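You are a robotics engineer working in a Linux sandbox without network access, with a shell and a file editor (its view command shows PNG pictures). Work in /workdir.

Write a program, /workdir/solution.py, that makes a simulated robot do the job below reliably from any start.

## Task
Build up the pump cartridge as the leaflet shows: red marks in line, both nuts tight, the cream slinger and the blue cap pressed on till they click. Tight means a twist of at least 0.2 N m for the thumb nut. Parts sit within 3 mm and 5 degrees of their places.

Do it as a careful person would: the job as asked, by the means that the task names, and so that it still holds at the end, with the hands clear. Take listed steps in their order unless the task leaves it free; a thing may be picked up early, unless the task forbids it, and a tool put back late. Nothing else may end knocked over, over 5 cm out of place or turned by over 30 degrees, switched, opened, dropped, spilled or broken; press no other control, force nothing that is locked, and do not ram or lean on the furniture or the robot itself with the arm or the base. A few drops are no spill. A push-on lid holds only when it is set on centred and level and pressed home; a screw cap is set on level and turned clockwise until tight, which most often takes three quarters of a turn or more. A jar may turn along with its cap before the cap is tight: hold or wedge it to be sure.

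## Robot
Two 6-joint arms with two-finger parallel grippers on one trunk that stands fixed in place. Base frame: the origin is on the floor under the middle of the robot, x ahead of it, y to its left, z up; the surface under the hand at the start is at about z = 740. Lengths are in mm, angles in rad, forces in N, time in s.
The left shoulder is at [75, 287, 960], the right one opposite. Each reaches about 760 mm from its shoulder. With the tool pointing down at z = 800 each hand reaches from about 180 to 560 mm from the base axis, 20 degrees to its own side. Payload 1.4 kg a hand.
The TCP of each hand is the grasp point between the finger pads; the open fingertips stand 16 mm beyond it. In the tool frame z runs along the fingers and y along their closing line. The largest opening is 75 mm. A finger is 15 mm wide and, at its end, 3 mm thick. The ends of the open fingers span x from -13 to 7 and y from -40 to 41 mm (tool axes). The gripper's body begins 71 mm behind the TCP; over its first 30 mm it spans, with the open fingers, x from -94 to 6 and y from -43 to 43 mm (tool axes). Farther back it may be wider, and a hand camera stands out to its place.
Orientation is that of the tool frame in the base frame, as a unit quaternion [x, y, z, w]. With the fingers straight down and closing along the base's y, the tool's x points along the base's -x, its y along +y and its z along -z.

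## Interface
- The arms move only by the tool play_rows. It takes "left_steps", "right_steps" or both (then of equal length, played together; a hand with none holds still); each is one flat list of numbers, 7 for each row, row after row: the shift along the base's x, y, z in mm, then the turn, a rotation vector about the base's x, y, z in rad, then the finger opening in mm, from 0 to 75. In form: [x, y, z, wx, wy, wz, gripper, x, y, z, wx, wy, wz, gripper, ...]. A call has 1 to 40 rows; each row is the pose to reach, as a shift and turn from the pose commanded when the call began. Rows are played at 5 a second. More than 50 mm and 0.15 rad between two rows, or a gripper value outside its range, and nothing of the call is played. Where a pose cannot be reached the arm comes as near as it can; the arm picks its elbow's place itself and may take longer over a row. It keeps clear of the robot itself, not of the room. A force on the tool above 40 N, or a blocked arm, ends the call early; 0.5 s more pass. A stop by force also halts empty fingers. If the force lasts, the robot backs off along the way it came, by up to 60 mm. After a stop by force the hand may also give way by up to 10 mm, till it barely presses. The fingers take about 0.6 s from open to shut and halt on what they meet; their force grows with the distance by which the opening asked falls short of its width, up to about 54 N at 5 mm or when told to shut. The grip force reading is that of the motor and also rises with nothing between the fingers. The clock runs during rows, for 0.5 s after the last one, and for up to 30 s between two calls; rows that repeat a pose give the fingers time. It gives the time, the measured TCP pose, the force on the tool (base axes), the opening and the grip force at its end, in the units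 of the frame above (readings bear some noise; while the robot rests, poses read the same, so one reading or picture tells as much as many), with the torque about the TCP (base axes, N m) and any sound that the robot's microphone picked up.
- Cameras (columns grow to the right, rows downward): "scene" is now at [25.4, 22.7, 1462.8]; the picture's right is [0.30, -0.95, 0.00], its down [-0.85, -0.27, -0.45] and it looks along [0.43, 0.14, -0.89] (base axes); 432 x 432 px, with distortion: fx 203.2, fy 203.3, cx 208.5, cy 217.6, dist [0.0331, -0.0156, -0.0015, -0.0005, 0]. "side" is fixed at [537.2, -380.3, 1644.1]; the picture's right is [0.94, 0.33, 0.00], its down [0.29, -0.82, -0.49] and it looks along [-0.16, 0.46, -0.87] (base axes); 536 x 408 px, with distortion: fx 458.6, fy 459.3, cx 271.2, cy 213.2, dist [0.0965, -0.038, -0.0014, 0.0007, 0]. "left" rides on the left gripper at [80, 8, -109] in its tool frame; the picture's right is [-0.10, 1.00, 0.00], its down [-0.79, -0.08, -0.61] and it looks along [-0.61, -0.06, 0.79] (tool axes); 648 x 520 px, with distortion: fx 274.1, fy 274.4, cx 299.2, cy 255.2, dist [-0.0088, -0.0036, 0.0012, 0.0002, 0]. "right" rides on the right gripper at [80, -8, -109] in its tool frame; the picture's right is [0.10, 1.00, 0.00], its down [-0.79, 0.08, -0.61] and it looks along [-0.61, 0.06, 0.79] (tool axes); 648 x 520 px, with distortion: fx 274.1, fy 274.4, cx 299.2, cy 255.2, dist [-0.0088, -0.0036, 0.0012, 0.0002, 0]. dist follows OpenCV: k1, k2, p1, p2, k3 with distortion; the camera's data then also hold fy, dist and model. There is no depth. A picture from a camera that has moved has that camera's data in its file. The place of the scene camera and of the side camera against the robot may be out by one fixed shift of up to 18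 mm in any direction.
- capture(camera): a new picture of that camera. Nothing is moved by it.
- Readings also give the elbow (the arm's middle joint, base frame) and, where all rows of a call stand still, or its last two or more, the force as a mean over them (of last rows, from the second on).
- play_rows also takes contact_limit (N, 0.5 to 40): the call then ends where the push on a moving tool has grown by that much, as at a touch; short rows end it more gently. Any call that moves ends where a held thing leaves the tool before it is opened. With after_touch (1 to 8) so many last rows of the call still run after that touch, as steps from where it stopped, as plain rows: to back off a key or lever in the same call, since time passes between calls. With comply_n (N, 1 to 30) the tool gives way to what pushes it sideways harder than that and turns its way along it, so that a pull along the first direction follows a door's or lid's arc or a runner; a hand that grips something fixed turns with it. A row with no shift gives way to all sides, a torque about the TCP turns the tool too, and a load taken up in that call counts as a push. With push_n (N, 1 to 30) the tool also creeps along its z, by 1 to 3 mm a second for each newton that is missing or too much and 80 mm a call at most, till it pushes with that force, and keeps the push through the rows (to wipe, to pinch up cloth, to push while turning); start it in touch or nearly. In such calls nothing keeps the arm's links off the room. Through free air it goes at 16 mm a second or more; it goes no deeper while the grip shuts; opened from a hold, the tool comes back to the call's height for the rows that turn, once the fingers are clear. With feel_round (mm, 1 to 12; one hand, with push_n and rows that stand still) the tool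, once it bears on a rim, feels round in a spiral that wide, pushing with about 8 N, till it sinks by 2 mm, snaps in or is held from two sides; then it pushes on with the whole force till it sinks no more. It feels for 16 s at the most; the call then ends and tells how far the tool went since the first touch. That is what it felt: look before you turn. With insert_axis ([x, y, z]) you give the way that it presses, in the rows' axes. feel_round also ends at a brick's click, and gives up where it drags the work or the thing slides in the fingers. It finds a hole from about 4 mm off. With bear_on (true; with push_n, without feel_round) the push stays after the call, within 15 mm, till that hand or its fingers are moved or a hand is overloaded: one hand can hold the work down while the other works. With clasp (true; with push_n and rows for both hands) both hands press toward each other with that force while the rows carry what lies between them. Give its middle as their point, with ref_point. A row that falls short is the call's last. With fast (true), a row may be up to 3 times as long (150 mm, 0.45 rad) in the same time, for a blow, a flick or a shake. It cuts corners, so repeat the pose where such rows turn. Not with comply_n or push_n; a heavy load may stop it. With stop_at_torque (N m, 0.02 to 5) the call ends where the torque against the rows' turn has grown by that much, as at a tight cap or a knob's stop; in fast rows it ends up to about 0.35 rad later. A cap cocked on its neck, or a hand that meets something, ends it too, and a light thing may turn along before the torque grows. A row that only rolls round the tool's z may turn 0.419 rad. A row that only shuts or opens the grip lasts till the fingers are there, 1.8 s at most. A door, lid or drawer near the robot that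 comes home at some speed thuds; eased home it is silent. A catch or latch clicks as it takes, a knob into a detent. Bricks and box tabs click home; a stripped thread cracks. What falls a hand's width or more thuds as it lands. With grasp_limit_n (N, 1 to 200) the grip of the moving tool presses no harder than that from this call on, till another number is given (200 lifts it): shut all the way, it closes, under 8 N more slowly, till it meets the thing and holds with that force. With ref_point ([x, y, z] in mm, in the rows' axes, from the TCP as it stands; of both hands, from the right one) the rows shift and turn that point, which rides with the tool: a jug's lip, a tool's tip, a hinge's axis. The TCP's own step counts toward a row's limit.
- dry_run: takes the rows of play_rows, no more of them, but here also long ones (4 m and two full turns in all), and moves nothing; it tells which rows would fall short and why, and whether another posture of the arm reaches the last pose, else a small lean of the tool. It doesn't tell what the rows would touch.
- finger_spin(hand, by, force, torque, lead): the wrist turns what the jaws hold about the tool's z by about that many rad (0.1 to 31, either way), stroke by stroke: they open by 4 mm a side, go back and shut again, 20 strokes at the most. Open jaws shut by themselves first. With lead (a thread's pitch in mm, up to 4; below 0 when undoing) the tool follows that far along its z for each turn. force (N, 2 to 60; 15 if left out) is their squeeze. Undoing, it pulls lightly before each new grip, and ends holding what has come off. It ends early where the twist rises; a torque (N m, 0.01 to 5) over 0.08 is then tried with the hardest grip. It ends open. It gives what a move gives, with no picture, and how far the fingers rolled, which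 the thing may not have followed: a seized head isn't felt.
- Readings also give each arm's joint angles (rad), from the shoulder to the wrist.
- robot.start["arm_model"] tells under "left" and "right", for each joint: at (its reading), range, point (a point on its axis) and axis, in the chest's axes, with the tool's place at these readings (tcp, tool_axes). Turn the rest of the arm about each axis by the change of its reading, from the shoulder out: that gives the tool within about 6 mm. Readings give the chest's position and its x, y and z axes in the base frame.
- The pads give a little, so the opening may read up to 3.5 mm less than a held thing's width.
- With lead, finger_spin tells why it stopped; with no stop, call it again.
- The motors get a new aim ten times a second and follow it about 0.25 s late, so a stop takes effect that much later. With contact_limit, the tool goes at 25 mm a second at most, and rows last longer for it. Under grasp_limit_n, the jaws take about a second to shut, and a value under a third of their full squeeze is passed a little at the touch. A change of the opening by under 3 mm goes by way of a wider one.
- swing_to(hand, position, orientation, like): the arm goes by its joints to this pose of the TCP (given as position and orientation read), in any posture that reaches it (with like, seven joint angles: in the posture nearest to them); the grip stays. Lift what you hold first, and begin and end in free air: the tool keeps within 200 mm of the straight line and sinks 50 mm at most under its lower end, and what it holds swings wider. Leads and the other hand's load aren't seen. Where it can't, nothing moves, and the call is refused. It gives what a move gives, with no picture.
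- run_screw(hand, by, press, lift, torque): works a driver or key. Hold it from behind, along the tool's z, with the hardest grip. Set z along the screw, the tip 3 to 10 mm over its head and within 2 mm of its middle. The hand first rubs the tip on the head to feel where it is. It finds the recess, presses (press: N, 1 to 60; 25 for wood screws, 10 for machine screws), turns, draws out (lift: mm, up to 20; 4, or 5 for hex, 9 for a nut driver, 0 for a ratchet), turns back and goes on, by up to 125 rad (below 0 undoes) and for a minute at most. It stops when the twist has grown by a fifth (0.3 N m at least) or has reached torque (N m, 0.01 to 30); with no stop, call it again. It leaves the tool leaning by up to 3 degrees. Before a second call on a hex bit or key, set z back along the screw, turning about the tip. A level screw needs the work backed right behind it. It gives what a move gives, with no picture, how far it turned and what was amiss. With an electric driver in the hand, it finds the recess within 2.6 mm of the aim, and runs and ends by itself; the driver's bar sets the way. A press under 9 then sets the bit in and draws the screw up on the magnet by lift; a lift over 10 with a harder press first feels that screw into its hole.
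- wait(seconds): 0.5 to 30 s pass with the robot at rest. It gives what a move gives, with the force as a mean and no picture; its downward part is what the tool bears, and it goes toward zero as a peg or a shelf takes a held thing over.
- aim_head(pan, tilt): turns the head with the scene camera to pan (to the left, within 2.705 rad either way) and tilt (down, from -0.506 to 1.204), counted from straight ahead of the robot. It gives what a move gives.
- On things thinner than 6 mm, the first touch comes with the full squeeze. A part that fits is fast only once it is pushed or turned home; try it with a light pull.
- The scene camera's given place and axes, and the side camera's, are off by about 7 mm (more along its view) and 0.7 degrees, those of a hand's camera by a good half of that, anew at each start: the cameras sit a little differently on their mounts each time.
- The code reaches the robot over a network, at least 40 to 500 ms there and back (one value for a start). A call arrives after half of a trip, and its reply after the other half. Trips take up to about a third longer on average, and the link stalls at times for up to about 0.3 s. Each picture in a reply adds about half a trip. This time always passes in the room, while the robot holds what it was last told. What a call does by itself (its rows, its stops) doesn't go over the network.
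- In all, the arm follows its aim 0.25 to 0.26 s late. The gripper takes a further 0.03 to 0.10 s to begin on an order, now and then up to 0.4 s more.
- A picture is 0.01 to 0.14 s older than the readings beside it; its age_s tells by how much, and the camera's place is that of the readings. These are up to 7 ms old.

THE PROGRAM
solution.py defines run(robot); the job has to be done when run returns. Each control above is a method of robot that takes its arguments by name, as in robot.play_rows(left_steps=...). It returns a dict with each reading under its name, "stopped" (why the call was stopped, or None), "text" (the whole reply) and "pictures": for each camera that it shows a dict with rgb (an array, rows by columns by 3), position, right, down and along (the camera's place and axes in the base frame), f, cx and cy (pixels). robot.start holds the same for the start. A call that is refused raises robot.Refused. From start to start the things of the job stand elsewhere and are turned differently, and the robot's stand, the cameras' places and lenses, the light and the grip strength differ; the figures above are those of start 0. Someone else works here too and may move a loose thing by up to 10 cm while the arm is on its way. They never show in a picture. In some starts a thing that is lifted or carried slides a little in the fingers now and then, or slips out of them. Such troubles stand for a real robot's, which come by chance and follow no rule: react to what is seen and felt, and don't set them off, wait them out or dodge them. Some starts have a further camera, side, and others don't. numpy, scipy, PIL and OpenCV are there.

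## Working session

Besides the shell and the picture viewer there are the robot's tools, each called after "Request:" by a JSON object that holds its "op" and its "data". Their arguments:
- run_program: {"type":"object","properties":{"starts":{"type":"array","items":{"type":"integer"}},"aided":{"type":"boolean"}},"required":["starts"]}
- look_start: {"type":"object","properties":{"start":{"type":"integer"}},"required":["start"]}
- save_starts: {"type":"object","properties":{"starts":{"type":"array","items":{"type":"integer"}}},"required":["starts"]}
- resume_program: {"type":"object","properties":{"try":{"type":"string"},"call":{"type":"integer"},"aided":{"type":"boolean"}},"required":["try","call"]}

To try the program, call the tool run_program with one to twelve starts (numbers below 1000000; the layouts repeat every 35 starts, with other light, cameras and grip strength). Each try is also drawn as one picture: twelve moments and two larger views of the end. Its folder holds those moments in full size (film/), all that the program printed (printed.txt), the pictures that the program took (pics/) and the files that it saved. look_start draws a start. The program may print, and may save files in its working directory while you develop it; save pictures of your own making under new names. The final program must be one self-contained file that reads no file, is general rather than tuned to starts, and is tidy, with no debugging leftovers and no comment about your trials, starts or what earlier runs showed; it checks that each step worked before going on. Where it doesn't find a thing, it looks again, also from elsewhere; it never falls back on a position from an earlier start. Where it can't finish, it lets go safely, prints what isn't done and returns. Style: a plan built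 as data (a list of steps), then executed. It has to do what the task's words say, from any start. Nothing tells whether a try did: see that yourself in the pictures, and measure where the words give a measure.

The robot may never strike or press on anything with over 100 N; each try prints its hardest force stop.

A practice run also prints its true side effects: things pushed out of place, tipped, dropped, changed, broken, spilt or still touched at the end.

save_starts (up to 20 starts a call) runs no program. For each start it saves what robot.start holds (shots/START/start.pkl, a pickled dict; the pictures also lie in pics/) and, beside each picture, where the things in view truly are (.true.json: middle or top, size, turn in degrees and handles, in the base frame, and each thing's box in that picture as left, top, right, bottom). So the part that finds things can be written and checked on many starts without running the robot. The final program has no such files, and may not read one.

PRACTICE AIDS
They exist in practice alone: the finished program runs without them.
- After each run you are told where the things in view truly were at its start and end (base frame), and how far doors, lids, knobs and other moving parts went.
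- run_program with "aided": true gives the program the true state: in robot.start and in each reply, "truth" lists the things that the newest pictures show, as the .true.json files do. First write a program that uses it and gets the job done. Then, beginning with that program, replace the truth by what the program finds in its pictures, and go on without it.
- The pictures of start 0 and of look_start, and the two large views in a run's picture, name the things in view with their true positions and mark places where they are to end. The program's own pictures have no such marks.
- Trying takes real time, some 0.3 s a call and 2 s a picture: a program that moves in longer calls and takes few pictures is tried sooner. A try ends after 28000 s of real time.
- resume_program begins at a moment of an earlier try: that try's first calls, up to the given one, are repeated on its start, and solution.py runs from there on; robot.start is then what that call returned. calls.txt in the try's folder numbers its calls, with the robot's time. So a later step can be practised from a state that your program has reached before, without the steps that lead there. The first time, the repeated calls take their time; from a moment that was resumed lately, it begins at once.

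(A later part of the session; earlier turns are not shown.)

```bash
cd /workdir; cat src/f_find.py src/g_clear.py
```

```text
# ---------------------------------------------------------------- finding things

CELL = 2.5
GRID = np.stack(np.meshgrid(np.arange(140, 960, CELL), np.arange(-640, 880, CELL), [TABLE], indexing="ij"), -1)[:, :, 0]


def widened(mask, by):
    return cv2.dilate(mask.astype(np.uint8), cv2.getStructuringElement(cv2.MORPH_ELLIPSE, (2 * by + 1,) * 2))


@lru_cache(24)
def tint(picture):
    """Each pixel's colour against that of the wood, which takes out the light and the camera's cast."""
    light = np.log(cv2.GaussianBlur(picture.rgb.astype(np.float32), (0, 0), 0.7) + 8)
    hue = light[..., :2] - light[..., 1:]
    warm = hue[::4, ::4][(hue[::4, ::4].sum(2) > 0.36) & (light[::4, ::4, 1] > 4)]
    hue -= np.median(warm, 0) if len(warm) > 500 else (0.21, 0.35)
    wood = (norm(hue, axis=2) < 0.09).astype(np.float32) + 1e-4
    ground = cv2.blur(light[..., 1] * wood, (61, 61)) / cv2.blur(wood, (61, 61))
    tints = np.clip(np.dstack([hue, light[..., 1] - ground]), (-0.65, -0.9, -1.98), (0.72, 0.72, 1.98))
    return (tints * 64).round().astype(np.int8)


def likeness(tints, colour):
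    return np.exp(-0.5 * (((tints / np.float32(64) - np.float32(colour[0])) / np.float32(colour[1])) ** 2).sum(-1))


def from_above(pictures, height, value, bodies=(), unseen=0.0):
    """The mean of value(tints) over the pictures for each cell of the grid, at this height over the table."""
    total, weights = 0.02 * unseen, 0.02
    for picture in pictures:
        coarse = GRID[::4, ::4] + (1.5 * CELL, 1.5 * CELL, height)
        spread = np.dstack([picture.pixels(coarse), (300 / norm(coarse - picture.T[:3, 3], axis=2)) ** 3])
        spread = cv2.resize(spread.astype(np.float32), GRID.shape[1::-1])
        clear = np.float32(1) - (widened(picture.cover(picture.grippers), 8) | widened(picture.cover(bodies), 3))
        seen = cv2.remap(np.dstack([value(tint(picture)) * clear, clear]), spread[..., :2], None, cv2.INTER_LINEAR)
        total, weights = total + seen[..., 0] * spread[..., 2], weights + seen[..., 1] * spread[..., 2]
    return total / weights


def bench_outline(pictures):
    """The cells of the grid that lie on the wooden bench."""
    wood = from_above(pictures, 0, lambda tints: likeness(tints, WOOD)) > 0.55
    _, labels, stats, _ = cv2.connectedComponentsWithStats(1 - widened(~wood, 4))
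    largest = labels == 1 + stats[1:, cv2.CC_STAT_AREA].argmax()
    hull = cv2.convexHull(cv2.findNonZero(largest.astype(np.uint8)))
    return widened(cv2.fillConvexPoly(np.zeros(wood.shape, np.uint8), hull, 1), 4)


def pale_wood(tints):
    """Above zero on the trays' wood, below zero on the bench's."""
    return np.clip(tints @ np.float32([-0.4, 0.15, 0.05]), -1, 1) * likeness(tints, WOOD)


def spots(kind, pictures, bodies, area):
    """Patches of the kind's colour and size within an area, the clearest first, as poses of their middles."""
    length, width = (26, 26) if kind in ROTORS else np.maximum(kind.size[:2], 11)
    band = 15 if length > 50 else 8
    half = int((np.hypot(length, width) / 2 + band) / CELL) + 2
    cells = np.dstack(np.mgrid[-half:half + 1, -half:half + 1]) * CELL
    yaws = np.arange(-np.pi / 2, np.pi / 2, 12 / length) if length > 50 else [0]
    best, where = np.zeros(GRID.shape[:2]), np.zeros(GRID.shape[:2] + (2,))
    for height in (13,) if length > 120 else (9, 22, 35):
        value = pale_wood if kind.colour is WOOD else lambda tints: likeness(tints, kind.colour)
        seen = from_above(pictures, height, value, bodies)
        for yaw in yaws:
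            outside = (np.abs(cells @ turn(Z, yaw)[:2, :2]) - (length / 2, width / 2)).max(2)
            inner, outer = (outside < 0) & (outside > -30), (outside > 0) & (outside < band)
            score = cv2.filter2D(seen, -1, np.float32(inner / inner.sum() - outer / outer.sum())) * area
            where[score > best] = height, yaw
            best = np.maximum(best, score)
    while best.max() > 0.03:
        cell = np.unravel_index(best.argmax(), best.shape)
        yield flat(*GRID[cell][:2], TABLE + where[cell][0], where[cell][1])
        best[norm(GRID - GRID[cell], axis=2) < min(width + 5, 55)] = 0


def attitudes(kind, upright):
    """The ways a thing may stand, or else lean on an edge or lie fallen over."""
    if kind in FIXTURES:
        return turn(Z, angles({LEAFLET: 1, STAND: 24}.get(kind, 4)))
    if kind in PLATES:
        tilts, spins = [(13, 8), (23, 8)], np.add.outer(angles(2), (-0.25, 0, 0.25)).ravel()
    else:
        tilts = [(30, 10), (60, 12), (90, 20)] + [(120, 16), (150, 8), (180, 1)] * (not kind.reversible)
        spins = [0] if kind.alike == ROUND else angles(16)[:8:1 if upright else 2]
    return [turn(Z, way) @ turn(Y, tilt * DEG) @ turn(Z, spin - way * (tilt < 45))
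            for tilt, count in ([(0, 1)] if upright else tilts) for way in angles(count) for spin in spins]


def best_views(pictures, centre, radius, bodies, count):
    """Near views of a place from directions that differ."""
    ring = centre + np.c_[circle(min(radius, 60)), np.zeros(len(circle(min(radius, 60))))][::4]
    worth = {}
    for picture in pictures:
        free = picture.shows(picture.pixels(ring), 8)
        for shape, T in picture.grippers:
            free &= ~shape.hides(apply(inv(T), ring), apply(inv(T), picture.T[:3, 3]), 2)
        if free.mean() > 0.5:
            worth[picture] = free.mean() ** 2 / picture.distance(centre)
    views = []
    while worth and len(views) < count:
        views.append(View(max(worth, key=worth.get), centre, radius, bodies))
        way = unit(centre - views[-1].eye)
        worth = {p: w * min(0.4 + norm(unit(centre - p.T[:3, 3]) - way), 1) for p, w in worth.items()
                 if p is not views[-1].picture}
    return views


def gap_below(shape, T, bodies):
    """How far a shape floats above the table and the other bodies (below zero: sinks into them)."""
    points = apply(T, shape.cloud)
    return min(points[:, 2].min() - TABLE, *[other.distance(apply(inv(B), points), 20).min() for other, B in bodies], 20)


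def floor_under(points, bodies):
    """The height of the table, or of the highest level body, under each point."""
    floor = np.full(len(points), TABLE)
    for shape, T in bodies:
        local = apply(inv(T), points)
        for solid in shape.solids * int(tilt_of(T) < 0.1):
            local[:, 2] = solid.centre[2]
            floor = np.maximum(floor, np.where(solid.distance(local) < 0, T[2, 3] + solid.z1, 0))
    return floor


def near(bodies, centre, radius):
    return [(shape, T) for shape, T in bodies if norm(apply(T, shape.centre) - centre) < radius + shape.radius]


def showing(points, normal, pictures, bodies):
    """Each picture that shows these points of a face, with their pixels and the square pixels to a square mm."""
    for picture in pictures:
        eye, pixels, middle = picture.T[:3, 3], picture.pixels(points), points.mean(0)
        screens = [(*body, 3) for body in picture.grippers] + [(*body, -2) for body in near(bodies, middle, 40)]
        hidden = any(shape.hides(apply(inv(T), points), apply(inv(T), eye), grow).any() for shape, T, grow in screens)
        if picture.shows(pixels).all() and not hidden:
            scale = picture.focal[0] / picture.distance(middle)
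            yield picture, pixels[None], max(unit(eye - middle) @ normal - 0.15, 0) * scale ** 2


def redness(kind, T, pictures, bodies):
    """How much red the pictures show where a plate at T has its mark, in square pixels; below zero for none."""
    mark = apply(T, [[x, -30, z] for x in (-2, 0, 2) for z in np.array([0.3, 0.5, 0.7]) * kind.size[2]])
    total = 0.0
    for picture, pixels, scale in showing(mark, -T[:3, 1], pictures, bodies):
        red = sample(cv2.dilate(np.float32(tint(picture)[..., 0]), np.ones((3, 3))), pixels)
        total += (np.clip(red / 20, 0, 1).mean() - 0.4) * 8 * kind.size[2] * scale
    return total


def hollowness(_, T, pictures, bodies):
    """How much of a dark hole they show where the slinger has its socket, in square pixels; below zero for none."""
    total = 0.0
    for picture, pixels, scale in showing(apply(T, np.r_[ring(0, 5), ring(0, 17)]), -T[:3, 2], pictures, bodies):
        middle, edge = np.median(sample(picture.rgb, pixels).mean(2).reshape(2, -1), axis=1) + 5
        total += (np.clip((1 - middle / edge) / 0.2, 0, 1) - 0.5) * 80 * scale
    return total


# For the parts whose outline hardly tells which way round they lie: the sign, its face, and the turn to the other way.
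SIGNS = dict.fromkeys(MARKED, (redness, -Y, turn(Z, np.pi))) | {SLINGER: (hollowness, -Z, SLINGER.end_for_end)}


def way_round(kind, T, pictures, bodies):
    """Above zero as far as the pictures show a part's sign where T has it, below zero if they show it opposite."""
    if kind not in SIGNS:
        return 0.0
    sign, _, flip = SIGNS[kind]
    return sign(kind, T, pictures, bodies) - sign(kind, T @ flip, pictures, bodies)


@dataclass
class Finding:
    merit: float = -1.0
    kind: Kind = None
    T: np.ndarray = None
    proof: float = 0.0

    def __lt__(self, other):
        return self.merit < other.merit


def recognise(guesses, prior, pictures, bodies, loose=True):
    """Which of the guesses (pairs of kind and pose) the pictures bear out best."""
    centre = np.mean([apply(T, kind.shape.centre) for kind, T in guesses], 0)
    radius, off = max(kind.shape.radius for kind, _ in guesses), 1.6 * np.sqrt(prior[0, 0])
    known = [body for body in bodies if body[0] not in (PLATE_TRAY.shape, PARTS_TRAY.shape)]
    views = best_views(pictures, centre, 1.1 * radius + off + 4, known if loose else bodies, 4)
    if not views:
        return Finding()
    reach = [off * view.picture.focal[0] / view.picture.distance(centre) for view in views]
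    coloured = [likeness(tint(view.picture)[view.window], guesses[0][0].colour)
                * (1 - widened(view.picture.cover(known * loose + view.picture.grippers, view.corner, view.size), 2))
                for view in views]

    def explained(shape, T):
        inside = sum((widened(view.picture.cover([(shape, T)], view.corner, view.size), 1) * colour).sum()
                     for view, colour in zip(views, coloured))
        return (inside + 1) / (sum(colour.sum() for colour in coloured) + 3)

    def rough(kind, T):
        shifts, agreed, seen = zip(*[view.slide(kind.shape, T, far) for view, far in zip(views[:2], reach)])
        moved = nudged(kind.shape, T, prior, views[:2], shifts)
        return sum(agreed) / (sum(seen) + 10) + 0.3 * explained(kind.shape, moved), T, moved

    findings = []
    for kind in dict.fromkeys(kind for kind, _ in guesses):
        for _, T, moved in sorted((rough(*guess) for guess in guesses if guess[0] is kind), key=lambda r: -r[0])[:6]:
            fit = align(kind.shape, T, prior, views, 3 + radius / 25, max(1.3 * np.mean(reach) / off, 1.5), moved)
            merit = fit.matched / (fit.seen + 10)
            if loose and radius < 80:
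                merit += 0.3 * (explained(kind.shape, fit.T) - 1)
                merit -= 0.03 * max(abs(gap_below(kind.shape, fit.T, near(bodies, centre, radius))) - 3, 0)
            proof = way_round(kind, fit.T, pictures, bodies)
            details = fit.holes / (fit.seen + 10) * radius / 25 + 0.04 * np.tanh(proof / 20)
            findings.append((merit + details, Finding(merit, kind, fit.T, proof)))
    return max(findings, key=lambda entry: entry[0])[1]


def identify(kinds, spot, pictures, bodies, off=6.0):
    """Which of some kinds of one colour lies at about this spot, and how."""
    def resting(kind, attitude):
        T = spot @ attitude @ pose(-kind.shape.centre)
        corners = apply(T, kind.shape.corners)
        floor = floor_under(corners, supports)
        levels = np.unique(np.r_[floor, floor_under(apply(spot, np.c_[circle(12), np.zeros(20)]), supports)].round())
        return [raised(T, (np.minimum(floor, level) - corners[:, 2]).max()) for level in levels]

    def guesses(upright):
        return [(kind, T) for kind in kinds for attitude in attitudes(kind, upright) for T in resting(kind, attitude)]

    def best(guesses, lean):
        prior = scatter((off, off, min(1.5 * lean, off)), (lean, lean, 12), pose(kinds[0].shape.centre))
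        return recognise(guesses, prior, pictures, bodies)

    small = kinds[0].size[0] < 120
    supports = near(bodies, spot[:3, 3], 60) * int(small)
    standing = best(guesses(True), 3.5 if len(pictures) == 1 else 0.7)
    standing.merit += 0.06
    if standing.merit > (0.7 if kinds[0] in PLATES else 0.58) or not small or standing.kind is None:
        return standing
    leaning = best(guesses(False), 12)
    for _ in range(4 * (0.1 < leaning.merit < 0.65)):
        merit, middle = leaning.merit, pose(leaning.kind.shape.centre)
        around = leaning.T @ middle @ pose(R=rot(9 * DEG * np.r_[np.eye(3), -np.eye(3)])) @ inv(middle)
        leaning = max(leaning, best([(leaning.kind, T) for T in around], 8))
        if leaning.merit < merit + 0.02:
            break
    return max(standing, leaning)


# ---------------------------------------------------------------- keeping clear

RANDOM = np.random.default_rng(0)
RAISED_POSTURE = np.array([0, -0.5, 1.5, 1.3, 1.57, 0])
CUTS = np.array(FINGER)[::-1].T

# Balls as x, y, z, radius, and the share of the opening by which they move along y.
HAND_CORNERS = np.array([(*corner, -1 if corner[2] == TIP else 1, side / 2) for side in (1, -1)
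                         for solid in finger(side, 0) for corner in solid.high]
                        + [(*corner, 3, 0) for corner in GRIPPER_BODY[0].corners]
                        + [(x, y, z, 1, 0) for x, z in CAMERA_BOX for y in (-21, 0, 21)]
                        + [(88, y, -120, 13, 0) for y in (-9, 9)] + [(x, 0, -120, 13, 0) for x in (10, 35, 60)]
                        + [(-44, 0, -130, 45, 0)])
TIP_CORNERS = HAND_CORNERS[HAND_CORNERS[:, 2] == TIP]
HAND_BALLS = np.array([(x, side * y, z, radius, side * share) for side in (1, -1) for x, y, z, radius, share in (
    (-2, 1.5, 8, 11, 0.5), (-9, 4, -11, 21, 0.5), (-22, 9, -37, 31, 0.5), (-60, 12, -58, 32, 0.5),
    (-18, 16, -80, 38, 0), (-68, 16, -80, 38, 0))] + [(88, 0, -120, 29, 0), (38, 0, -118, 28, 0), (-44, 0, -128, 44, 0)])
COLUMNS = np.array([(60, y, z, 62) for y in (300, -300) for z in (880, 950)] + [(0, 0, z, 55) for z in range(900, 1500, 80)])


def spread(balls, opening):
    """The middles of the balls for an opening, or for each of many."""
    return balls[:, :3] + np.multiply.outer(np.multiply.outer(opening, balls[:, 4]), Y)


def box_distance(*outside):
    outside = np.stack(np.broadcast_arrays(*outside))
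    return np.sqrt((np.maximum(outside, 0) ** 2).sum(0)) + np.minimum(outside.max(0), 0)


def hand_distance(points, shut, wide):
    """How far points in the tool's frame are from a hand whose fingers move between two openings."""
    x, y, z = points[..., 0], np.abs(points[..., 1]), points[..., 2]
    back, inside, outside = (np.interp(z, CUTS[0], CUTS[k]) for k in (1, 3, 4))
    fingers = box_distance(np.maximum(0.76 * (back - x), x - 7),
                           np.maximum(shut / 2 + inside - y, y - wide / 2 - outside), np.maximum(z - TIP, -70 - z))
    return np.minimum(fingers, np.maximum.reduce([np.abs(x + 43) - 54, y - 46, np.abs(z + 127) - 66]))


def hand_gap(tools, shut, wide, bodies, most=5.0, floor=TABLE):
    """The least gap, counted up to `most`, between the hand at each of the poses and the table or the bodies."""
    shut, wide = (np.broadcast_to(opening, len(tools)) for opening in (shut, wide))
    corners = apply(tools, spread(HAND_CORNERS, wide))
    gap = (corners[..., 2] - floor - HAND_CORNERS[:, 3]).min(1, initial=most)
    for shape, T in bodies:
        balls = apply(inv(T) @ tools, spread(HAND_BALLS, wide))
        rough = shape.hull.distance(balls.reshape(-1, 3)).reshape(balls.shape[:2]) - HAND_BALLS[:, 3]
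        close = np.flatnonzero((rough.min(1) < most + 8) & (gap > -2))
        for some in np.split(close, range(100, len(close), 100)) if len(close) else ():
            faces = shape.distance(apply(inv(T), corners[some]), 50) - HAND_CORNERS[:, 3]
            edges = hand_distance(apply(inv(tools[some]) @ T, shape.cloud), shut[some, None], wide[some, None])
            gap[some] = np.minimum.reduce([gap[some], faces.min(1), edges.min(1)])
    return gap


def link_balls(arm, q):
    """Balls round the upper arm (three), the forearm (three) and the wrist (two), for each posture."""
    p = np.moveaxis(arm.chain.frames(q)[1], -2, 0)
    middles = [p[k] + share * (p[k + 1] - p[k]) for k, share in
               ((1, 0.35), (1, 0.68), (1, 1), (2, 0.25), (2, 0.5), (2, 0.75), (3, 0), (3, 1))]
    return np.stack(middles, -2), np.array([45, 45, 65, 70, 62, 55, 58, 58])


def hand_balls(arm, q, opening):
    balls = HAND_BALLS
    if arm.held:
        size, centre = arm.held.kind.size, arm.held.shape.centre
        counts = np.ceil(size / 27).astype(int)
        middles = centre + ((np.array(list(np.ndindex(*counts))) + 0.5) / counts - 0.5) * size
        balls = np.r_[balls, [(*middle, norm(size / counts) / 2, 0) for middle in apply(arm.held.local, middles)]]
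    return apply(arm.forward(q), spread(balls, opening)), balls[:, 3]


def ball_gap(one, other):
    """The least gap between two sets of balls, for each posture."""
    gaps = norm(one[0][..., :, None, :] - other[0][..., None, :, :], axis=-1) - one[1][:, None] - other[1]
    return gaps.min((-1, -2))


def body_gap(balls, bodies):
    """The least gap between balls and the table or the hulls of bodies, for each posture."""
    points = balls[0].reshape(-1, 3)
    distance = np.min([points[:, 2] - TABLE] + [shape.hull.distance(apply(inv(T), points)) for shape, T in bodies], 0)
    return (distance.reshape(balls[0].shape[:-1]) - balls[1]).min(-1)


def arm_gap(arm, q, opening):
    """How far the arm's links keep from the room, and its hand from the robot's trunk and its own arm."""
    links, sizes = link_balls(arm, q)
    tools = arm.chain.forward(q)
    hand = apply(tools, spread(HAND_CORNERS, opening)), HAND_CORNERS[:, 3]
    return np.minimum.reduce([
        body_gap((links[..., 1:, :], sizes[1:]), arm.world.obstacles()),
        body_gap((hand[0] + 50 * Z, hand[1] + 5), [(BASE_PLATE, flat(0, 0, 50))]),
        ball_gap(hand, (COLUMNS[:, :3], COLUMNS[:, 3] + 8)),
        ball_gap((links[..., 3:, :], sizes[3:]), (COLUMNS[:, :3], COLUMNS[:, 3])),
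        ball_gap(hand, (links[..., :5, :], sizes[:5])),
        ball_gap((links, sizes), (COLUMNS[4:, :3], COLUMNS[4:, 3]))])


def mutual_gap(arm, q, other, p, hands=True):
    """How far one arm at q keeps from the other at p; the hands may be left to a finer test."""
    links, far_links = link_balls(arm, q), link_balls(other, p)
    hand, far_hand = hand_balls(arm, q, arm.opening), hand_balls(other, p, other.opening)
    gaps = [ball_gap(links, far_links) - 55, ball_gap(links, far_hand) - 40, ball_gap(hand, far_links) - 40]
    return np.minimum.reduce(gaps + [ball_gap(hand, far_hand)] * hands)


def free_gap(arm, q, opening):
    """How much air there is round the whole arm and what it holds."""
    other = arm.world.other(arm)
    return np.minimum.reduce([arm_gap(arm, q, opening) + 12, mutual_gap(arm, q, other, other.q),
                              body_gap(hand_balls(arm, q, opening), arm.world.obstacles())])


def rest_posture(arm):
    return arm.chain.inverse(flat(300, arm.chain.side * 285, 960) @ DOWN)


def route(arm, start, goal, opening):
    """Postures that lead from one posture to another through free air, or None."""
    def ways_out(q):
        T = arm.forward(q)
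        inward = unit((arm.chain.points[0] - T[:3, 3]) * (1, 1, 0))
        return arm.inverse(np.array([raised(T, 50), shifted(T, 110 * Z + 30 * inward), T @ pose(-70 * Z),
                                     shifted(T, 110 * Z + 50 * X), shifted(T, 50 * Z + 110 * inward)]))

    def is_free(q):
        wanted = np.min([least - 3 + caution * 30 * norm(q - end, axis=1) for end, least in ends], axis=0,
                        initial=10 + 12 * caution)
        return free_gap(arm, q, opening) > wanted

    ends = [(q, free_gap(arm, q, opening)) for q in (start, goal)]
    rest, halfway = rest_posture(arm), (start + goal) / 2
    shares = RANDOM.uniform(0, 1, (14, 6)) ** (2, 0.4, 0.4, 1, 1, 2)
    stops = np.vstack([ways_out(start), ways_out(goal), rest, halfway + shares * (rest - (0, 0.1, 0.2, 0.2, 0, 0) - halfway)])
    for count, caution in ((0, 1), (200, 1), (100, 0.25)):
        more = RANDOM.choice([start, goal, RAISED_POSTURE], count) + RANDOM.normal(0, 1, (count, 6)) * RANDOM.uniform(0.1, 0.5, (count, 1))
        stops = np.r_[stops, more][arm.room(np.r_[stops, more]) > 0]
        nodes = np.vstack([start, goal, stops[is_free(stops)]])
        lengths, open_legs = cdist(nodes, nodes) + 0.2, set()
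        for _ in range(400):
            before, path = dijkstra(lengths, indices=1, return_predecessors=True)[1], [0]
            if before[0] < 0:
                break
            while path[-1] != 1:
                path.append(before[path[-1]])
            for a, b in pairwise(path):
                if (a, b) not in open_legs and not is_free(np.linspace(nodes[a], nodes[b], 1 + int(14 * lengths[a, b]))).all():
                    lengths[a, b] = lengths[b, a] = 0
                    break
                open_legs.add((a, b))
            else:
                return nodes[path]
    return None


def viewpoints(arm, points, elevation, taken=(), shun=(), floor=TABLE, along=np.zeros(3)):
    """Postures from which the arm's camera has a near and open view of some points, the best first.

    The view should rise at about `elevation` degrees, differ from the eyes taken so far and, if a line is given, run
    along it. The hand stays above `floor`, and the arm keeps clear of the other one in each of the postures to shun.
    """
    world, count, target, mount = arm.world, 4000, np.mean(points, 0), arm.chain.mount
    other = world.other(arm)
    yaw, pitch, roll = RANDOM.uniform((-150, -55, -45), (150, 100, 45), (count, 3)).T * DEG
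    distance = 120 + 260 * RANDOM.uniform(0, 1, count) ** 2 + 1.5 * norm(points - target, axis=1).max()
    rays = unit(RANDOM.uniform((-0.75, -0.8, 1), (0.75, 0.1, 1), (count, 3))) @ mount[:3, :3].T
    turns = turn(Z, yaw) @ turn(Y, -pitch) @ turn(X, roll) @ DOWN
    tools = pose(target) @ turns @ pose(-mount[:3, 3] - distance[:, None] * rays)
    q, back = arm.inverse(tools), -(turns[:, :3, :3] @ rays[..., None])[..., 0]
    cost = distance / 70 + 2 * np.abs(np.arcsin(back[:, 2]) - elevation * DEG) + 0.3 * norm(q - arm.q, axis=1)
    cost -= 5 * np.abs(back @ along)
    for eye in taken:
        cost += 3 * np.maximum(back @ unit(eye - target) - 0.3, 0)
    seen = apply(inv(tools @ mount), points)
    framed = np.all(np.abs(seen[..., :2]) < (1, 0.86) * seen[..., 2:], axis=(1, 2))
    some = np.flatnonzero((arm.room(q) > 0.08) & framed & (tools[:, 2, 3] > floor + TIP))
    some = some[np.argsort(cost[some])]
    covered = gripper(round(arm.opening)).hides(apply(inv(tools[some]), points).reshape(-1, 3), mount[:3, 3], 4)
    some = some[~covered.reshape(len(some), len(points)).any(1)]
    some = some[free_gap(arm, q[some], arm.opening) > 18]
    for posture in shun:
        some = some[mutual_gap(arm, q[some], other, posture) > 18]
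    some = some[:30]
    screens = [other.body] + [body for body in near(world.bodies(other.held), target, 80) if body[0].radius > 50]
    for k in some:
        eye = target + distance[k] * back[k]
        hidden = [shape.hides(apply(inv(T), points), apply(inv(T), eye), -1) for shape, T in screens]
        cost[k] += 4 * np.any(hidden, axis=0).mean()
    return q[some[np.argsort(cost[some])]]
```

```bash
cd /workdir; cat src/h_hands.py src/i_grips.py
```

```text
# ---------------------------------------------------------------- moving the arms

STIFFNESS = np.array([80.0, 80, 80, 12, 10, 10])  # N m for each rad that a joint is held off its aim
FRICTION = np.array([4, 9, -13, 9, 5, 6]) * 1e-3  # how far an aim may lead its joint before that moves
SHAKE = np.outer(np.r_[np.linspace(2.6, 0.9, 10) * (-1) ** np.arange(10), 0, 0], FRICTION)


class Trouble(Exception):
    """Something did not go as planned."""


class Stopped(Trouble):
    """A move ended early."""


class Hand(Arm):
    """An arm that can be moved. `goal` is the posture it was last sent to."""

    def __init__(self, world, name):
        super().__init__(world, name)
        self.goal, self.command, self.asked, self.width = self.q, pose(), WIDEST, 0.0
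        self.bias, self.push, self.way_back, self.firm = np.zeros(6), np.zeros(6), [], True

    def read(self, reply):
        """Take in a reply. The tool's pose is given more finely than the joints, so it sharpens them."""
        q = np.delete(reply[self.name + "_joint angles"], 2)
        T = self.chain.forward(q)
        R = Rotation.from_quat(reply[self.name + "_orientation"]).as_matrix()
        weights = np.repeat([1 / 0.08, 1 / 0.0008], 3)
        rest = np.r_[reply[self.name + "_position"] - T[:3, 3], rotvec(R @ T[:3, :3].T)] * weights
        J = self.chain.jacobian(q) * weights[:, None]
        self.moved(q + np.linalg.solve(J.T @ J + np.eye(6) / 0.0005 ** 2, J.T @ rest), reply[self.name + "_opening"])
        self.force, self.torque = (np.array(reply[self.name + key]) for key in ("_force", "_wrist_torque"))

    def stay(self):
        """Take the pose that the arm has come to as the commanded one."""
        self.goal, self.command = self.q, self.chain.forward(self.q)
        self.bias, self.push = np.zeros(6), np.zeros(6)

    def aim(self, q):
        """The pose that the soft joints must be told so that they come to q, bear their load and push as wanted."""
        load = self.chain.weight(q, self.held) - self.chain.weight(q)
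        push = np.einsum("...i,...ij->...j", self.push * np.repeat([1e-3, 1], 3), self.chain.jacobian(q))
        T = self.chain.forward(np.clip(q + (push - load) / STIFFNESS, *(Chain.RANGE + (0.01, -0.01)).T))
        return pose(T[..., :3, 3] + self.bias[:3], rot(self.bias[3:]) @ T[..., :3, :3])

    def play(self, postures, opening=None, **options):
        """Go through the postures, one row each (more where a step is long)."""
        world, postures = self.world, np.array(postures)
        if np.isnan(postures).any():
            raise Trouble(f"the {self.name} arm does not reach that far")
        if norm(postures - self.goal, axis=1).max() > 0.02:
            self.way_back = []
        self.asked = self.asked if opening is None else float(np.clip(opening, 0, WIDEST))
        poses = []
        for A, B in pairwise([self.command, *self.aim(postures)]):
            d = untwist(inv(A) @ B) / (3 if options.get("fast") else 1)
            count = 1 + int(max(norm(d[:3]) / 48, norm(d[3:]) / 0.146))
            poses += list(between(A, B, np.arange(1, count + 1) / count))
        for first in range(0, len(poses), 40):
            some, C = poses[first:first + 40], self.command
            rows = [(*(T[:3, 3] - C[:3, 3]), *rotvec(T[:3, :3] @ C[:3, :3].T), self.asked) for T in some]
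            reply = world.robot.play_rows(**{self.name + "_steps": np.ravel(rows).tolist()}, **options)
            for arm in world.arms:
                arm.read(reply)
            self.command = some[-1]
            world.listen(reply)
            if reply["stopped"] or "out of reach" in reply["text"]:
                if not reply["stopped"]:
                    way = np.vstack([self.goal, postures])
                    self.way_back = way[norm(way - self.q, axis=1).argmin()::-1][:4]
                for arm in world.arms:
                    arm.stay()
                raise Stopped(reply["stopped"] or f"the {self.name} arm fell short")
        self.goal = postures[-1]

    def paced(self, waypoints, pace):
        """Rows along a path of postures, at most `pace` mm apart, easing in and out."""
        dense = np.vstack([np.linspace(a, b, 16) for a, b in pairwise(waypoints)])
        T = self.chain.forward(dense)
        steps = np.maximum(norm(np.diff(T[:, :3, 3], axis=0), axis=1) / pace,
                           norm(rotvec((inv(T[:-1]) @ T[1:])[:, :3, :3]), axis=1) / 0.14)
        way = np.r_[0, np.cumsum(steps + 1e-9)]
        k = np.arange(int(way[-1]) + 3)
        ease = np.cumsum(np.minimum.reduce([(k + 1) / 2, (len(k) - k) / 3, np.ones(len(k))]))
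        return np.transpose([np.interp(ease / ease[-1] * way[-1], way, joint) for joint in dense.T])

    def straight(self, *poses, pace=25.0):
        """Rows that take the tool along straight lines through the poses."""
        corners = [self.forward(self.goal), *poses]
        q = self.inverse(np.concatenate([between(A, B, np.linspace(0, 1, 7)) for A, B in pairwise(corners)]))
        if self.room(q).min() < -0.02:
            raise Trouble(f"the {self.name} arm cannot go straight there")
        other = self.world.other(self)
        for posture in (rest_posture(other), RAISED_POSTURE):
            if not other.held and mutual_gap(self, q, other, other.goal, False).min() < -5:
                other.withdraw(posture)
        return self.paced(q, pace)

    def line(self, *poses, pace=25.0, opening=None):
        self.play(self.straight(*poses, pace=pace), opening)

    def shake(self, rows, opening=None):
        """Play rows, then shake the joints free of their friction."""
        self.play([*rows, *(rows[-1] + SHAKE)], opening)

    def settle(self, rows, opening=None):
        """Play and shake in free air, and note how far from their aim the joints come to rest."""
        self.shake(rows, opening)
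        J = self.chain.jacobian(self.q)
        off, usual = J @ (self.goal - self.q), np.repeat([1.2, 0.006], 3)
        self.bias = self.bias + np.clip(off - 0.75 * np.clip(off, -usual, usual), -4 * usual, 4 * usual)

    def way_to(self, q, opening=None):
        """Rows through free air to a posture. The other arm makes way if it has to."""
        other = self.world.other(self)
        for posture in [other.goal] + [rest_posture(other), RAISED_POSTURE] * (not other.held):
            if mutual_gap(self, q, other, posture, not other.held) > (-5 if other.held else 5):
                other.withdraw(posture)
                path = route(self, self.goal, q, max(self.opening, opening or 0))
                if path is not None:
                    return self.paced(path, 36 if self.held else 46)
        raise Trouble(f"the {self.name} arm has no free way")

    def travel(self, q, opening=None):
        self.play([*self.way_to(q, opening), q], opening)

    def withdraw(self, q=None):
        """Go to a posture of rest."""
        q = rest_posture(self) if q is None else q
        if norm(q - self.goal) > 0.1:
            path = route(self, self.goal, q, self.opening)
            if path is None and q is RAISED_POSTURE:
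                raise Trouble(f"the {self.name} arm is hemmed in")
            self.withdraw(RAISED_POSTURE) if path is None else self.play(self.paced(path, 46))

    def back_off(self):
        """Leave a tight place, straight up or backwards, whichever way has more room."""
        self.goal, self.push, way_back, self.way_back = self.q, np.zeros(6), self.way_back, []
        if len(way_back):
            self.play(way_back)
        world, T = self.world, self.T
        if free_gap(self, self.q, self.opening) > 15:
            return
        over_stand = world.things and norm(world.stand.centre - T[:3, 3]) < 110
        ends = [raised(T, max(CLEAR_HEIGHT + 20 - T[2, 3], 20) if over_stand else 40)]
        ends += [T @ pose(-back * Z) for back in ((20,) if self.held else (50,))]
        ends = [end for end in ends if self.room(self.inverse(end)) > 0][:1 if self.held else 2]
        bodies = [*world.bodies(self.held), world.other(self).body]
        if ends:
            self.line(max(ends, key=lambda end: hand_gap(between(T, end, np.linspace(0.1, 1, 8)), self.opening,
                                                         self.opening, bodies).sum()), pace=8)

    def make_room(self, point):
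        """Withdraw if the empty hand is near a place where the other one is to work."""
        if not self.held and norm(self.T[:3, 3] - point) < 230:
            self.withdraw()

    def grip(self, opening):
        """Move the fingers alone, and give them time."""
        self.play([self.goal] * 4, opening)

    def look(self):
        reply = self.world.robot.capture(camera=self.name)
        self.world.listen(reply)
        picture = Picture(reply["pictures"][self.name])
        picture.arm, picture.postures = self, [(arm.q, arm.opening) for arm in self.world.arms]
        self.world.place(picture, self)
        return picture

    def look_at(self, points, elevation, **wishes):
        """Go where the camera sees the points, and take a picture; None where there is no such place."""
        for q in viewpoints(self, points, elevation, **wishes)[:4]:
            path = route(self, self.goal, q, self.opening)
            if path is not None:
                self.play([*self.paced(path, 46), q, q])
                return self.look()
        return None


# ---------------------------------------------------------------- choosing grips

STANDOFF = 45.0
LEAST_GAP = 1.0
LEANS = np.r_[angles(48), -np.array([41, 48, 49.5, 51, 54, 55.5, 57.5]) * DEG]  # finest for the farthest reach


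@dataclass
class Grips:
    """Ways to hold a thing: the tool's poses in the thing's frame, with the width (0: not known), opening and cost."""

    G: np.ndarray
    width: np.ndarray
    opening: np.ndarray
    cost: np.ndarray

    def __getitem__(self, k):
        return Grips(self.G[k], self.width[k], self.opening[k], self.cost[k])

    def best(self, count=1):
        order = np.argsort(self.cost)[:count]
        return self[order[np.isfinite(self.cost[order])]]

    def turned(self, kind):
        """The same grips on each side of the thing that is alike."""
        count = len(kind.symmetries)
        return Grips((kind.symmetries[:, None] @ self.G).reshape(-1, 4, 4),
                     *(np.tile(values, count) for values in (self.width, self.opening, self.cost)))

    def __len__(self):
        return len(self.cost)


def pad_depth(points):
    """How far points in the tool's frame lie inside the fingers' outline, seen along the closing line."""
    x, z = points[..., 0], points[..., 2]
    return np.minimum.reduce([TIP - z, 7 - x, 0.76 * (x - np.interp(z, CUTS[0], CUTS[1]))])


@lru_cache(None)
def grips_of(kind):
    """Each pinch at each lean. It costs more where the pads only just reach the part or clear the rest of it."""
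    found = []
    for across, width, middle, cost in kind.pinches:
        along = X if across[2] else -Z
        square = pose(middle, np.c_[np.cross(across, along), across, along])
        G = (square @ turn(Z, angles(2))[:, None] @ turn(Y, LEANS) @ pose(-PAD)).reshape(-1, 4, 4)
        points = apply(inv(G), kind.shape.cloud)
        shut, clear, wide = (hand_distance(points, width + least, width + most).min(1)
                             for least, most in ((0, 6), (6, 7), (0, 16)))
        depth = np.where(np.abs(points[..., 1]) > width / 2 - 1, pad_depth(points), 0).max(1)
        opening = np.minimum(width + np.where(wide > -0.5, 16, 7), WIDEST)
        costs = cost + 1.5 * np.maximum(2.4 - clear, 0) + np.maximum(3.5 - depth, 0)
        found += [(G[k], width, opening[k], costs[k]) for k in np.flatnonzero(shut > -0.5)]
    return Grips(*(np.array(column, float) for column in zip(*found))).turned(kind)


def posture_cost(arm, poses, opening):
    """How awkward it is for the arm to go through each set of poses (endless where it can't)."""
    cost, far_links = np.zeros(len(opening)), link_balls(arm.world.other(arm), RAISED_POSTURE)
    for T in poses:
        some = np.flatnonzero(np.isfinite(cost))
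        q = arm.inverse(T[some])
        room = arm.room(q)
        able = room > 0.03
        cost[some[~able]] = np.inf
        some, q = some[able], q[able]
        gap = np.minimum(arm_gap(arm, q, opening[some]), ball_gap(hand_balls(arm, q, 40), far_links) - 45)
        awkward = 3 * np.maximum(0.25 - room[able], 0) + np.where(gap > 0, np.maximum(10 - gap, 0) / 20, np.inf)
        cost[some] = np.maximum(cost[some], awkward)
    return cost


def gap_cost(gap, least=LEAST_GAP):
    return np.where(gap > least, 0.1 * np.maximum(4.5 - gap, 0) ** 2, np.inf)


def miss_cost(world, tools):
    """The cost of gripping much as the fingers did when they missed."""
    scale = np.array([0.5, 0.5, 0.5, 25])
    return sum(2 * np.exp(-(((tools - T) / scale) ** 2).sum((1, 2))) for T in world.misses)


def picking(arm, thing, T):
    """The grips of a thing that lies at T, at what they cost this arm. For a low one the fingertips go on the floor."""
    grips, bodies = grips_of(thing.kind), arm.world.obstacles(thing)
    tools, opening = T @ grips.G, grips.opening.copy()
    floor = floor_under(apply(T, [thing.shape.centre]), bodies)
    pads, tips = (apply(tools, points)[..., 2].min(1) - floor for points in ([PAD], spread(TIP_CORNERS, opening)))
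    lift = np.clip(0.5 - tips, 0, 6.5) * (pads > 1)
    tools = raised(tools, lift)
    back, lean = tools @ pose(-STANDOFF * Z), np.pi - tilt_of(tools)
    cost = grips.cost + 0.3 * lift + np.where(lean < 1.3, 0.3 * lean, np.inf)
    some = np.flatnonzero(np.isfinite(cost))
    cost[some] += posture_cost(arm, [tools[some], back[some], raised(tools[some], 30)], opening[some])
    some = np.flatnonzero(np.isfinite(cost))
    some = some[hand_gap(back[some], opening[some], opening[some], bodies) > 4]
    gap = np.zeros(len(cost))
    gap[some] = hand_gap(tools[some], grips.width[some], opening[some], bodies)
    tight = some[gap[some] < LEAST_GAP]
    opening[tight], cost[tight] = grips.width[tight] + 7, cost[tight] + 0.6
    gap[tight] = hand_gap(tools[tight], grips.width[tight], opening[tight], bodies)
    cost += gap_cost(gap) + miss_cost(arm.world, tools)
    return Grips(inv(T) @ raised(tools, -np.minimum(lift, 1.5)), grips.width, opening, cost)


def hold_cost(kind, G, opening):
    """How poorly fingers that close from this opening at each of these poses would hold a part."""
    points, normals = kind.shape.skin
    local = apply(inv(G), points).astype(np.float32)
    y, depth = local[..., 1], pad_depth(local)
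    cost = gap_cost(hand_distance(local, opening[:, None], opening[:, None]).min(1) + 1)
    for margin in (0, 2, 4):
        between_pads, touches = (depth > margin) & (np.abs(y) < opening[:, None] / 2), []
        for side in (1, -1):
            out = np.where(between_pads, side * y, -99)
            share = np.exp(2.5 * (out - out.max(1, keepdims=True)))
            share /= share.sum(1, keepdims=True)
            on_flat = np.clip(((share * depth).sum(1, keepdims=True) - margin - 1) / 2, 0, 1)
            touches.append((share @ points, unit((1 - on_flat) * (share @ normals) + on_flat * side * G[:, :3, 1])))
        (one, facing), (other, opposite) = touches
        line = unit(one - other + 1e-3)
        wedge, skewed = norm(facing + opposite, axis=1), norm(line - (facing - opposite) / 2, axis=1)
        swing = kind.mass * norm(np.cross(kind.shape.centre - one, line), axis=1) / 25
        cost += np.where(between_pads.any(1), np.minimum(3 * wedge ** 2 + 2 * skewed ** 2 + swing ** 2, 3), 3)
    return cost


def improvised(arm, thing):
    """Grips of any slant for a part that lies too far off or too hemmed in for the usual ones, bred from random ones."""
    points, normals = thing.shape.skin
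    outward, count = thing.centre - arm.chain.points[0], 30000
    traits = RANDOM.uniform((-0.9, 0, -1.2, 0, 0, 0, 12), (0.9, 1.15, 1.2, 0, 0, 0, WIDEST), (count, 7))
    traits[:, 6] = np.minimum(traits[:, 6], 2 * thing.shape.radius + 12)
    bodies, kept, costs = arm.world.obstacles(thing), traits[:0], np.zeros(0)

    def tools(traits):
        yaw, lean, roll = traits[:, :3].T
        return (pose(traits[:, 3:6]) @ turn(Z, np.arctan2(outward[1], outward[0]) + yaw) @ turn(Y, -lean) @ DOWN
                @ turn(Z, roll) @ pose(-PAD))

    touched, across = RANDOM.integers(len(points), size=count), tools(traits)[:, :3, 1]
    facing = (normals[touched] @ thing.T[:3, :3].T * across).sum(1)
    traits[:, 3:6] = apply(thing.T, points[touched]) - (np.sign(facing) * (traits[:, 6] / 2 - 5))[:, None] * across
    traits = traits[np.abs(facing) > 0.7]
    for stray in np.linspace(1.8, 0.3, 14):
        traits = traits[np.isfinite(posture_cost(arm, [tools(traits)], traits[:, 6]))][:3000]
        traits = traits[hand_gap(tools(traits), traits[:, 6], traits[:, 6], [thing.body], 1) > 0][:500]
        T, opening = tools(traits), traits[:, 6]
        gap = hand_gap(T, opening - 12, opening, bodies)
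        cost = np.minimum(gap_cost(gap), 3 + np.abs(gap - LEAST_GAP) / 2) + hold_cost(thing.kind, inv(thing.T) @ T, opening)
        cost += posture_cost(arm, [T, T @ pose(-STANDOFF * Z), raised(T, 30)], opening) + miss_cost(arm.world, T)
        order = np.argsort(np.r_[costs, cost])[:25]
        kept, costs = np.r_[kept, traits][order], np.r_[costs, cost][order]
        traits = np.repeat(kept, 16, 0)
        traits = traits + stray * RANDOM.normal(0, (0.07, 0.04, 0.09, 2, 2, 1.2, 2), traits.shape)
        traits[:, 6] = np.clip(traits[:, 6], 12, WIDEST)
    return Grips(inv(thing.T) @ tools(kept), np.zeros(len(kept)), kept[:, 6], np.where(costs < 9, costs, np.inf))


def placing(arm, grips, thing, seat, lowest, highest, lean_cost=1.0, least=0.0):
    """The grips at what they cost this arm for lowering a thing from one height over its seat to another."""
    tools, opening = seat @ grips.G, np.minimum(grips.width + 5, WIDEST)
    lean = np.pi - tilt_of(tools)
    cost = grips.cost + np.where(lean < 1.6, lean_cost * lean * (1 + lean) + 7 * np.maximum(lean - 0.95, 0), np.inf)
    some = np.flatnonzero(np.isfinite(cost))
    cost[some] += posture_cost(arm, [raised(tools[some], h) for h in (lowest, highest)], opening[some])
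    gap, bodies = np.where(np.isfinite(cost), 5.0, least), arm.world.obstacles(thing)
    for height in lowest + np.array([0, 7, 15, 28, 45]):
        some = np.flatnonzero(gap > least)
        gap[some] = np.minimum(gap[some], hand_gap(raised(tools[some], height), grips.width[some], opening[some], bodies))
    return Grips(grips.G, grips.width, grips.opening, cost + gap_cost(gap, least))


def fingertip_poses(kind):
    """The ways to set the shut fingertips on the top of a part."""
    leans = np.arange(-52.5, 40, 7.5) * DEG
    corners = np.outer(PAD[0] - 4.5 * np.sign(leans), X) + TIP * Z
    G = pose(kind.size[2] * Z) @ turn(Z, angles(24))[:, None] @ DOWN @ turn(Y, leans) @ pose(-corners)
    return Grips(G.reshape(-1, 4, 4), *np.zeros((3, 24 * len(leans))))


def on_any_side(grips, kind):
    """The cost of each grip when the thing may be put down with any of its like sides forward."""
    count = len(kind.symmetries)
    return np.tile(grips.cost.reshape(count, -1).min(0), count)


@dataclass
class Meeting:
    """Where one hand passes a thing to the other: the giver's posture and the taker's grip."""

    cost: float
    q: np.ndarray = None
    grip: Grips = None


def meeting(giver, held, wanted, count=2500):
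    """The best way to pass a thing from the giver's grip into one of the wanted grips of the other hand."""
    taker = giver.world.other(giver)
    tools, opening = inv(held.G) @ wanted.G, np.minimum(wanted.width + 12, wanted.opening)
    bulk = HAND_BALLS[HAND_BALLS[:, 2] < -30]
    own = spread(bulk, held.width + 12), bulk[:, 3]
    some = np.flatnonzero(np.isfinite(wanted.cost))
    some = some[ball_gap((apply(tools[some], spread(bulk, opening[some])), bulk[:, 3]), own) > 5]
    some = some[np.argsort(wanted.cost[some] + tools[some, 2, 2])][:400]
    fingers = [(gripper(round(width)), pose()) for width in (held.width, min(held.width + 8, WIDEST))]
    gap = np.minimum.reduce([hand_gap(pose(ahead * Z) @ tools[some] @ pose(-back * Z), wanted.width[some], opening[some],
                                      fingers, floor=-np.inf) for ahead, back in ((0, 0), (10, 0), (0, 10))])
    cost = wanted.cost[some] + 2 * gap_cost(gap - 0.5)
    keep = np.argsort(cost)[:min(60, np.isfinite(cost).sum())]
    if len(keep) == 0:
        return Meeting(np.inf)
    pick = RANDOM.choice(keep, count)
    some, cost = some[pick], cost[pick]
    side = giver.chain.side
    yaw, pitch, spin = RANDOM.uniform((-110, -10, -180), (10, 100, 180), (count, 3)).T * DEG
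    place = RANDOM.uniform((330, -110, 830), (480, 110, 990), (count, 3))
    T = pose(place) @ turn(Z, side * yaw) @ turn(Y, -pitch) @ DOWN @ turn(Z, spin)
    pairs = [(T, T @ tools[some]), (T @ pose(-STANDOFF * Z), T @ tools[some] @ pose(-STANDOFF * Z))]
    cost = cost + (place[:, 2] - 830) / 150
    for one, other in pairs:
        able = np.flatnonzero(np.isfinite(cost))
        q, p = giver.inverse(one[able]), taker.inverse(other[able])
        room = np.minimum(giver.room(q), taker.room(p))
        cost[able] += np.where(room > 0.06, 2 * np.maximum(0.3 - room, 0), np.inf)
        able, q, p = able[room > 0.06], q[room > 0.06], p[room > 0.06]
        gaps = [mutual_gap(giver, q, taker, p, False)]
        for arm, posture in ((giver, q), (taker, p)):
            gaps += [arm_gap(arm, posture, 40), body_gap(hand_balls(arm, posture, 40), arm.world.obstacles()) - 25]
        cost[able[np.minimum.reduce(gaps) < 5]] = np.inf
    k = cost.argmin()
    grip = Grips(wanted.G[some[k]], wanted.width[some[k]], opening[some[k]], cost[k])
    return Meeting(cost[k], giver.inverse(T[k]), grip)


def stroke(arm, nut):
    """The longest clockwise turn that the arm can give a nut in one grip: its worth, that grip and the angle."""
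    grips = placing(arm, grips_of(NUT), nut, nut.T, 0, 30, 3)
    cost = np.where(grips.width > 20, grips.cost, np.inf).reshape(ROUND, -1)
    q = arm.inverse(nut.T @ grips.G).reshape(ROUND, -1, 6)
    worst, best = cost, (-np.inf, None, 0)
    step_cost = np.where(norm(q - np.roll(q, 1, 0), axis=2) < 0.7, np.roll(cost, 1, 0), np.inf)
    for count in range(1, 13):
        worst = np.maximum(worst, np.roll(step_cost, count - 1, 0))
        best = max(best, (3 * np.log(count) - worst.min(), grips[worst.argmin()], angles(ROUND)[count]),
                   key=lambda option: option[0])
    return best
```

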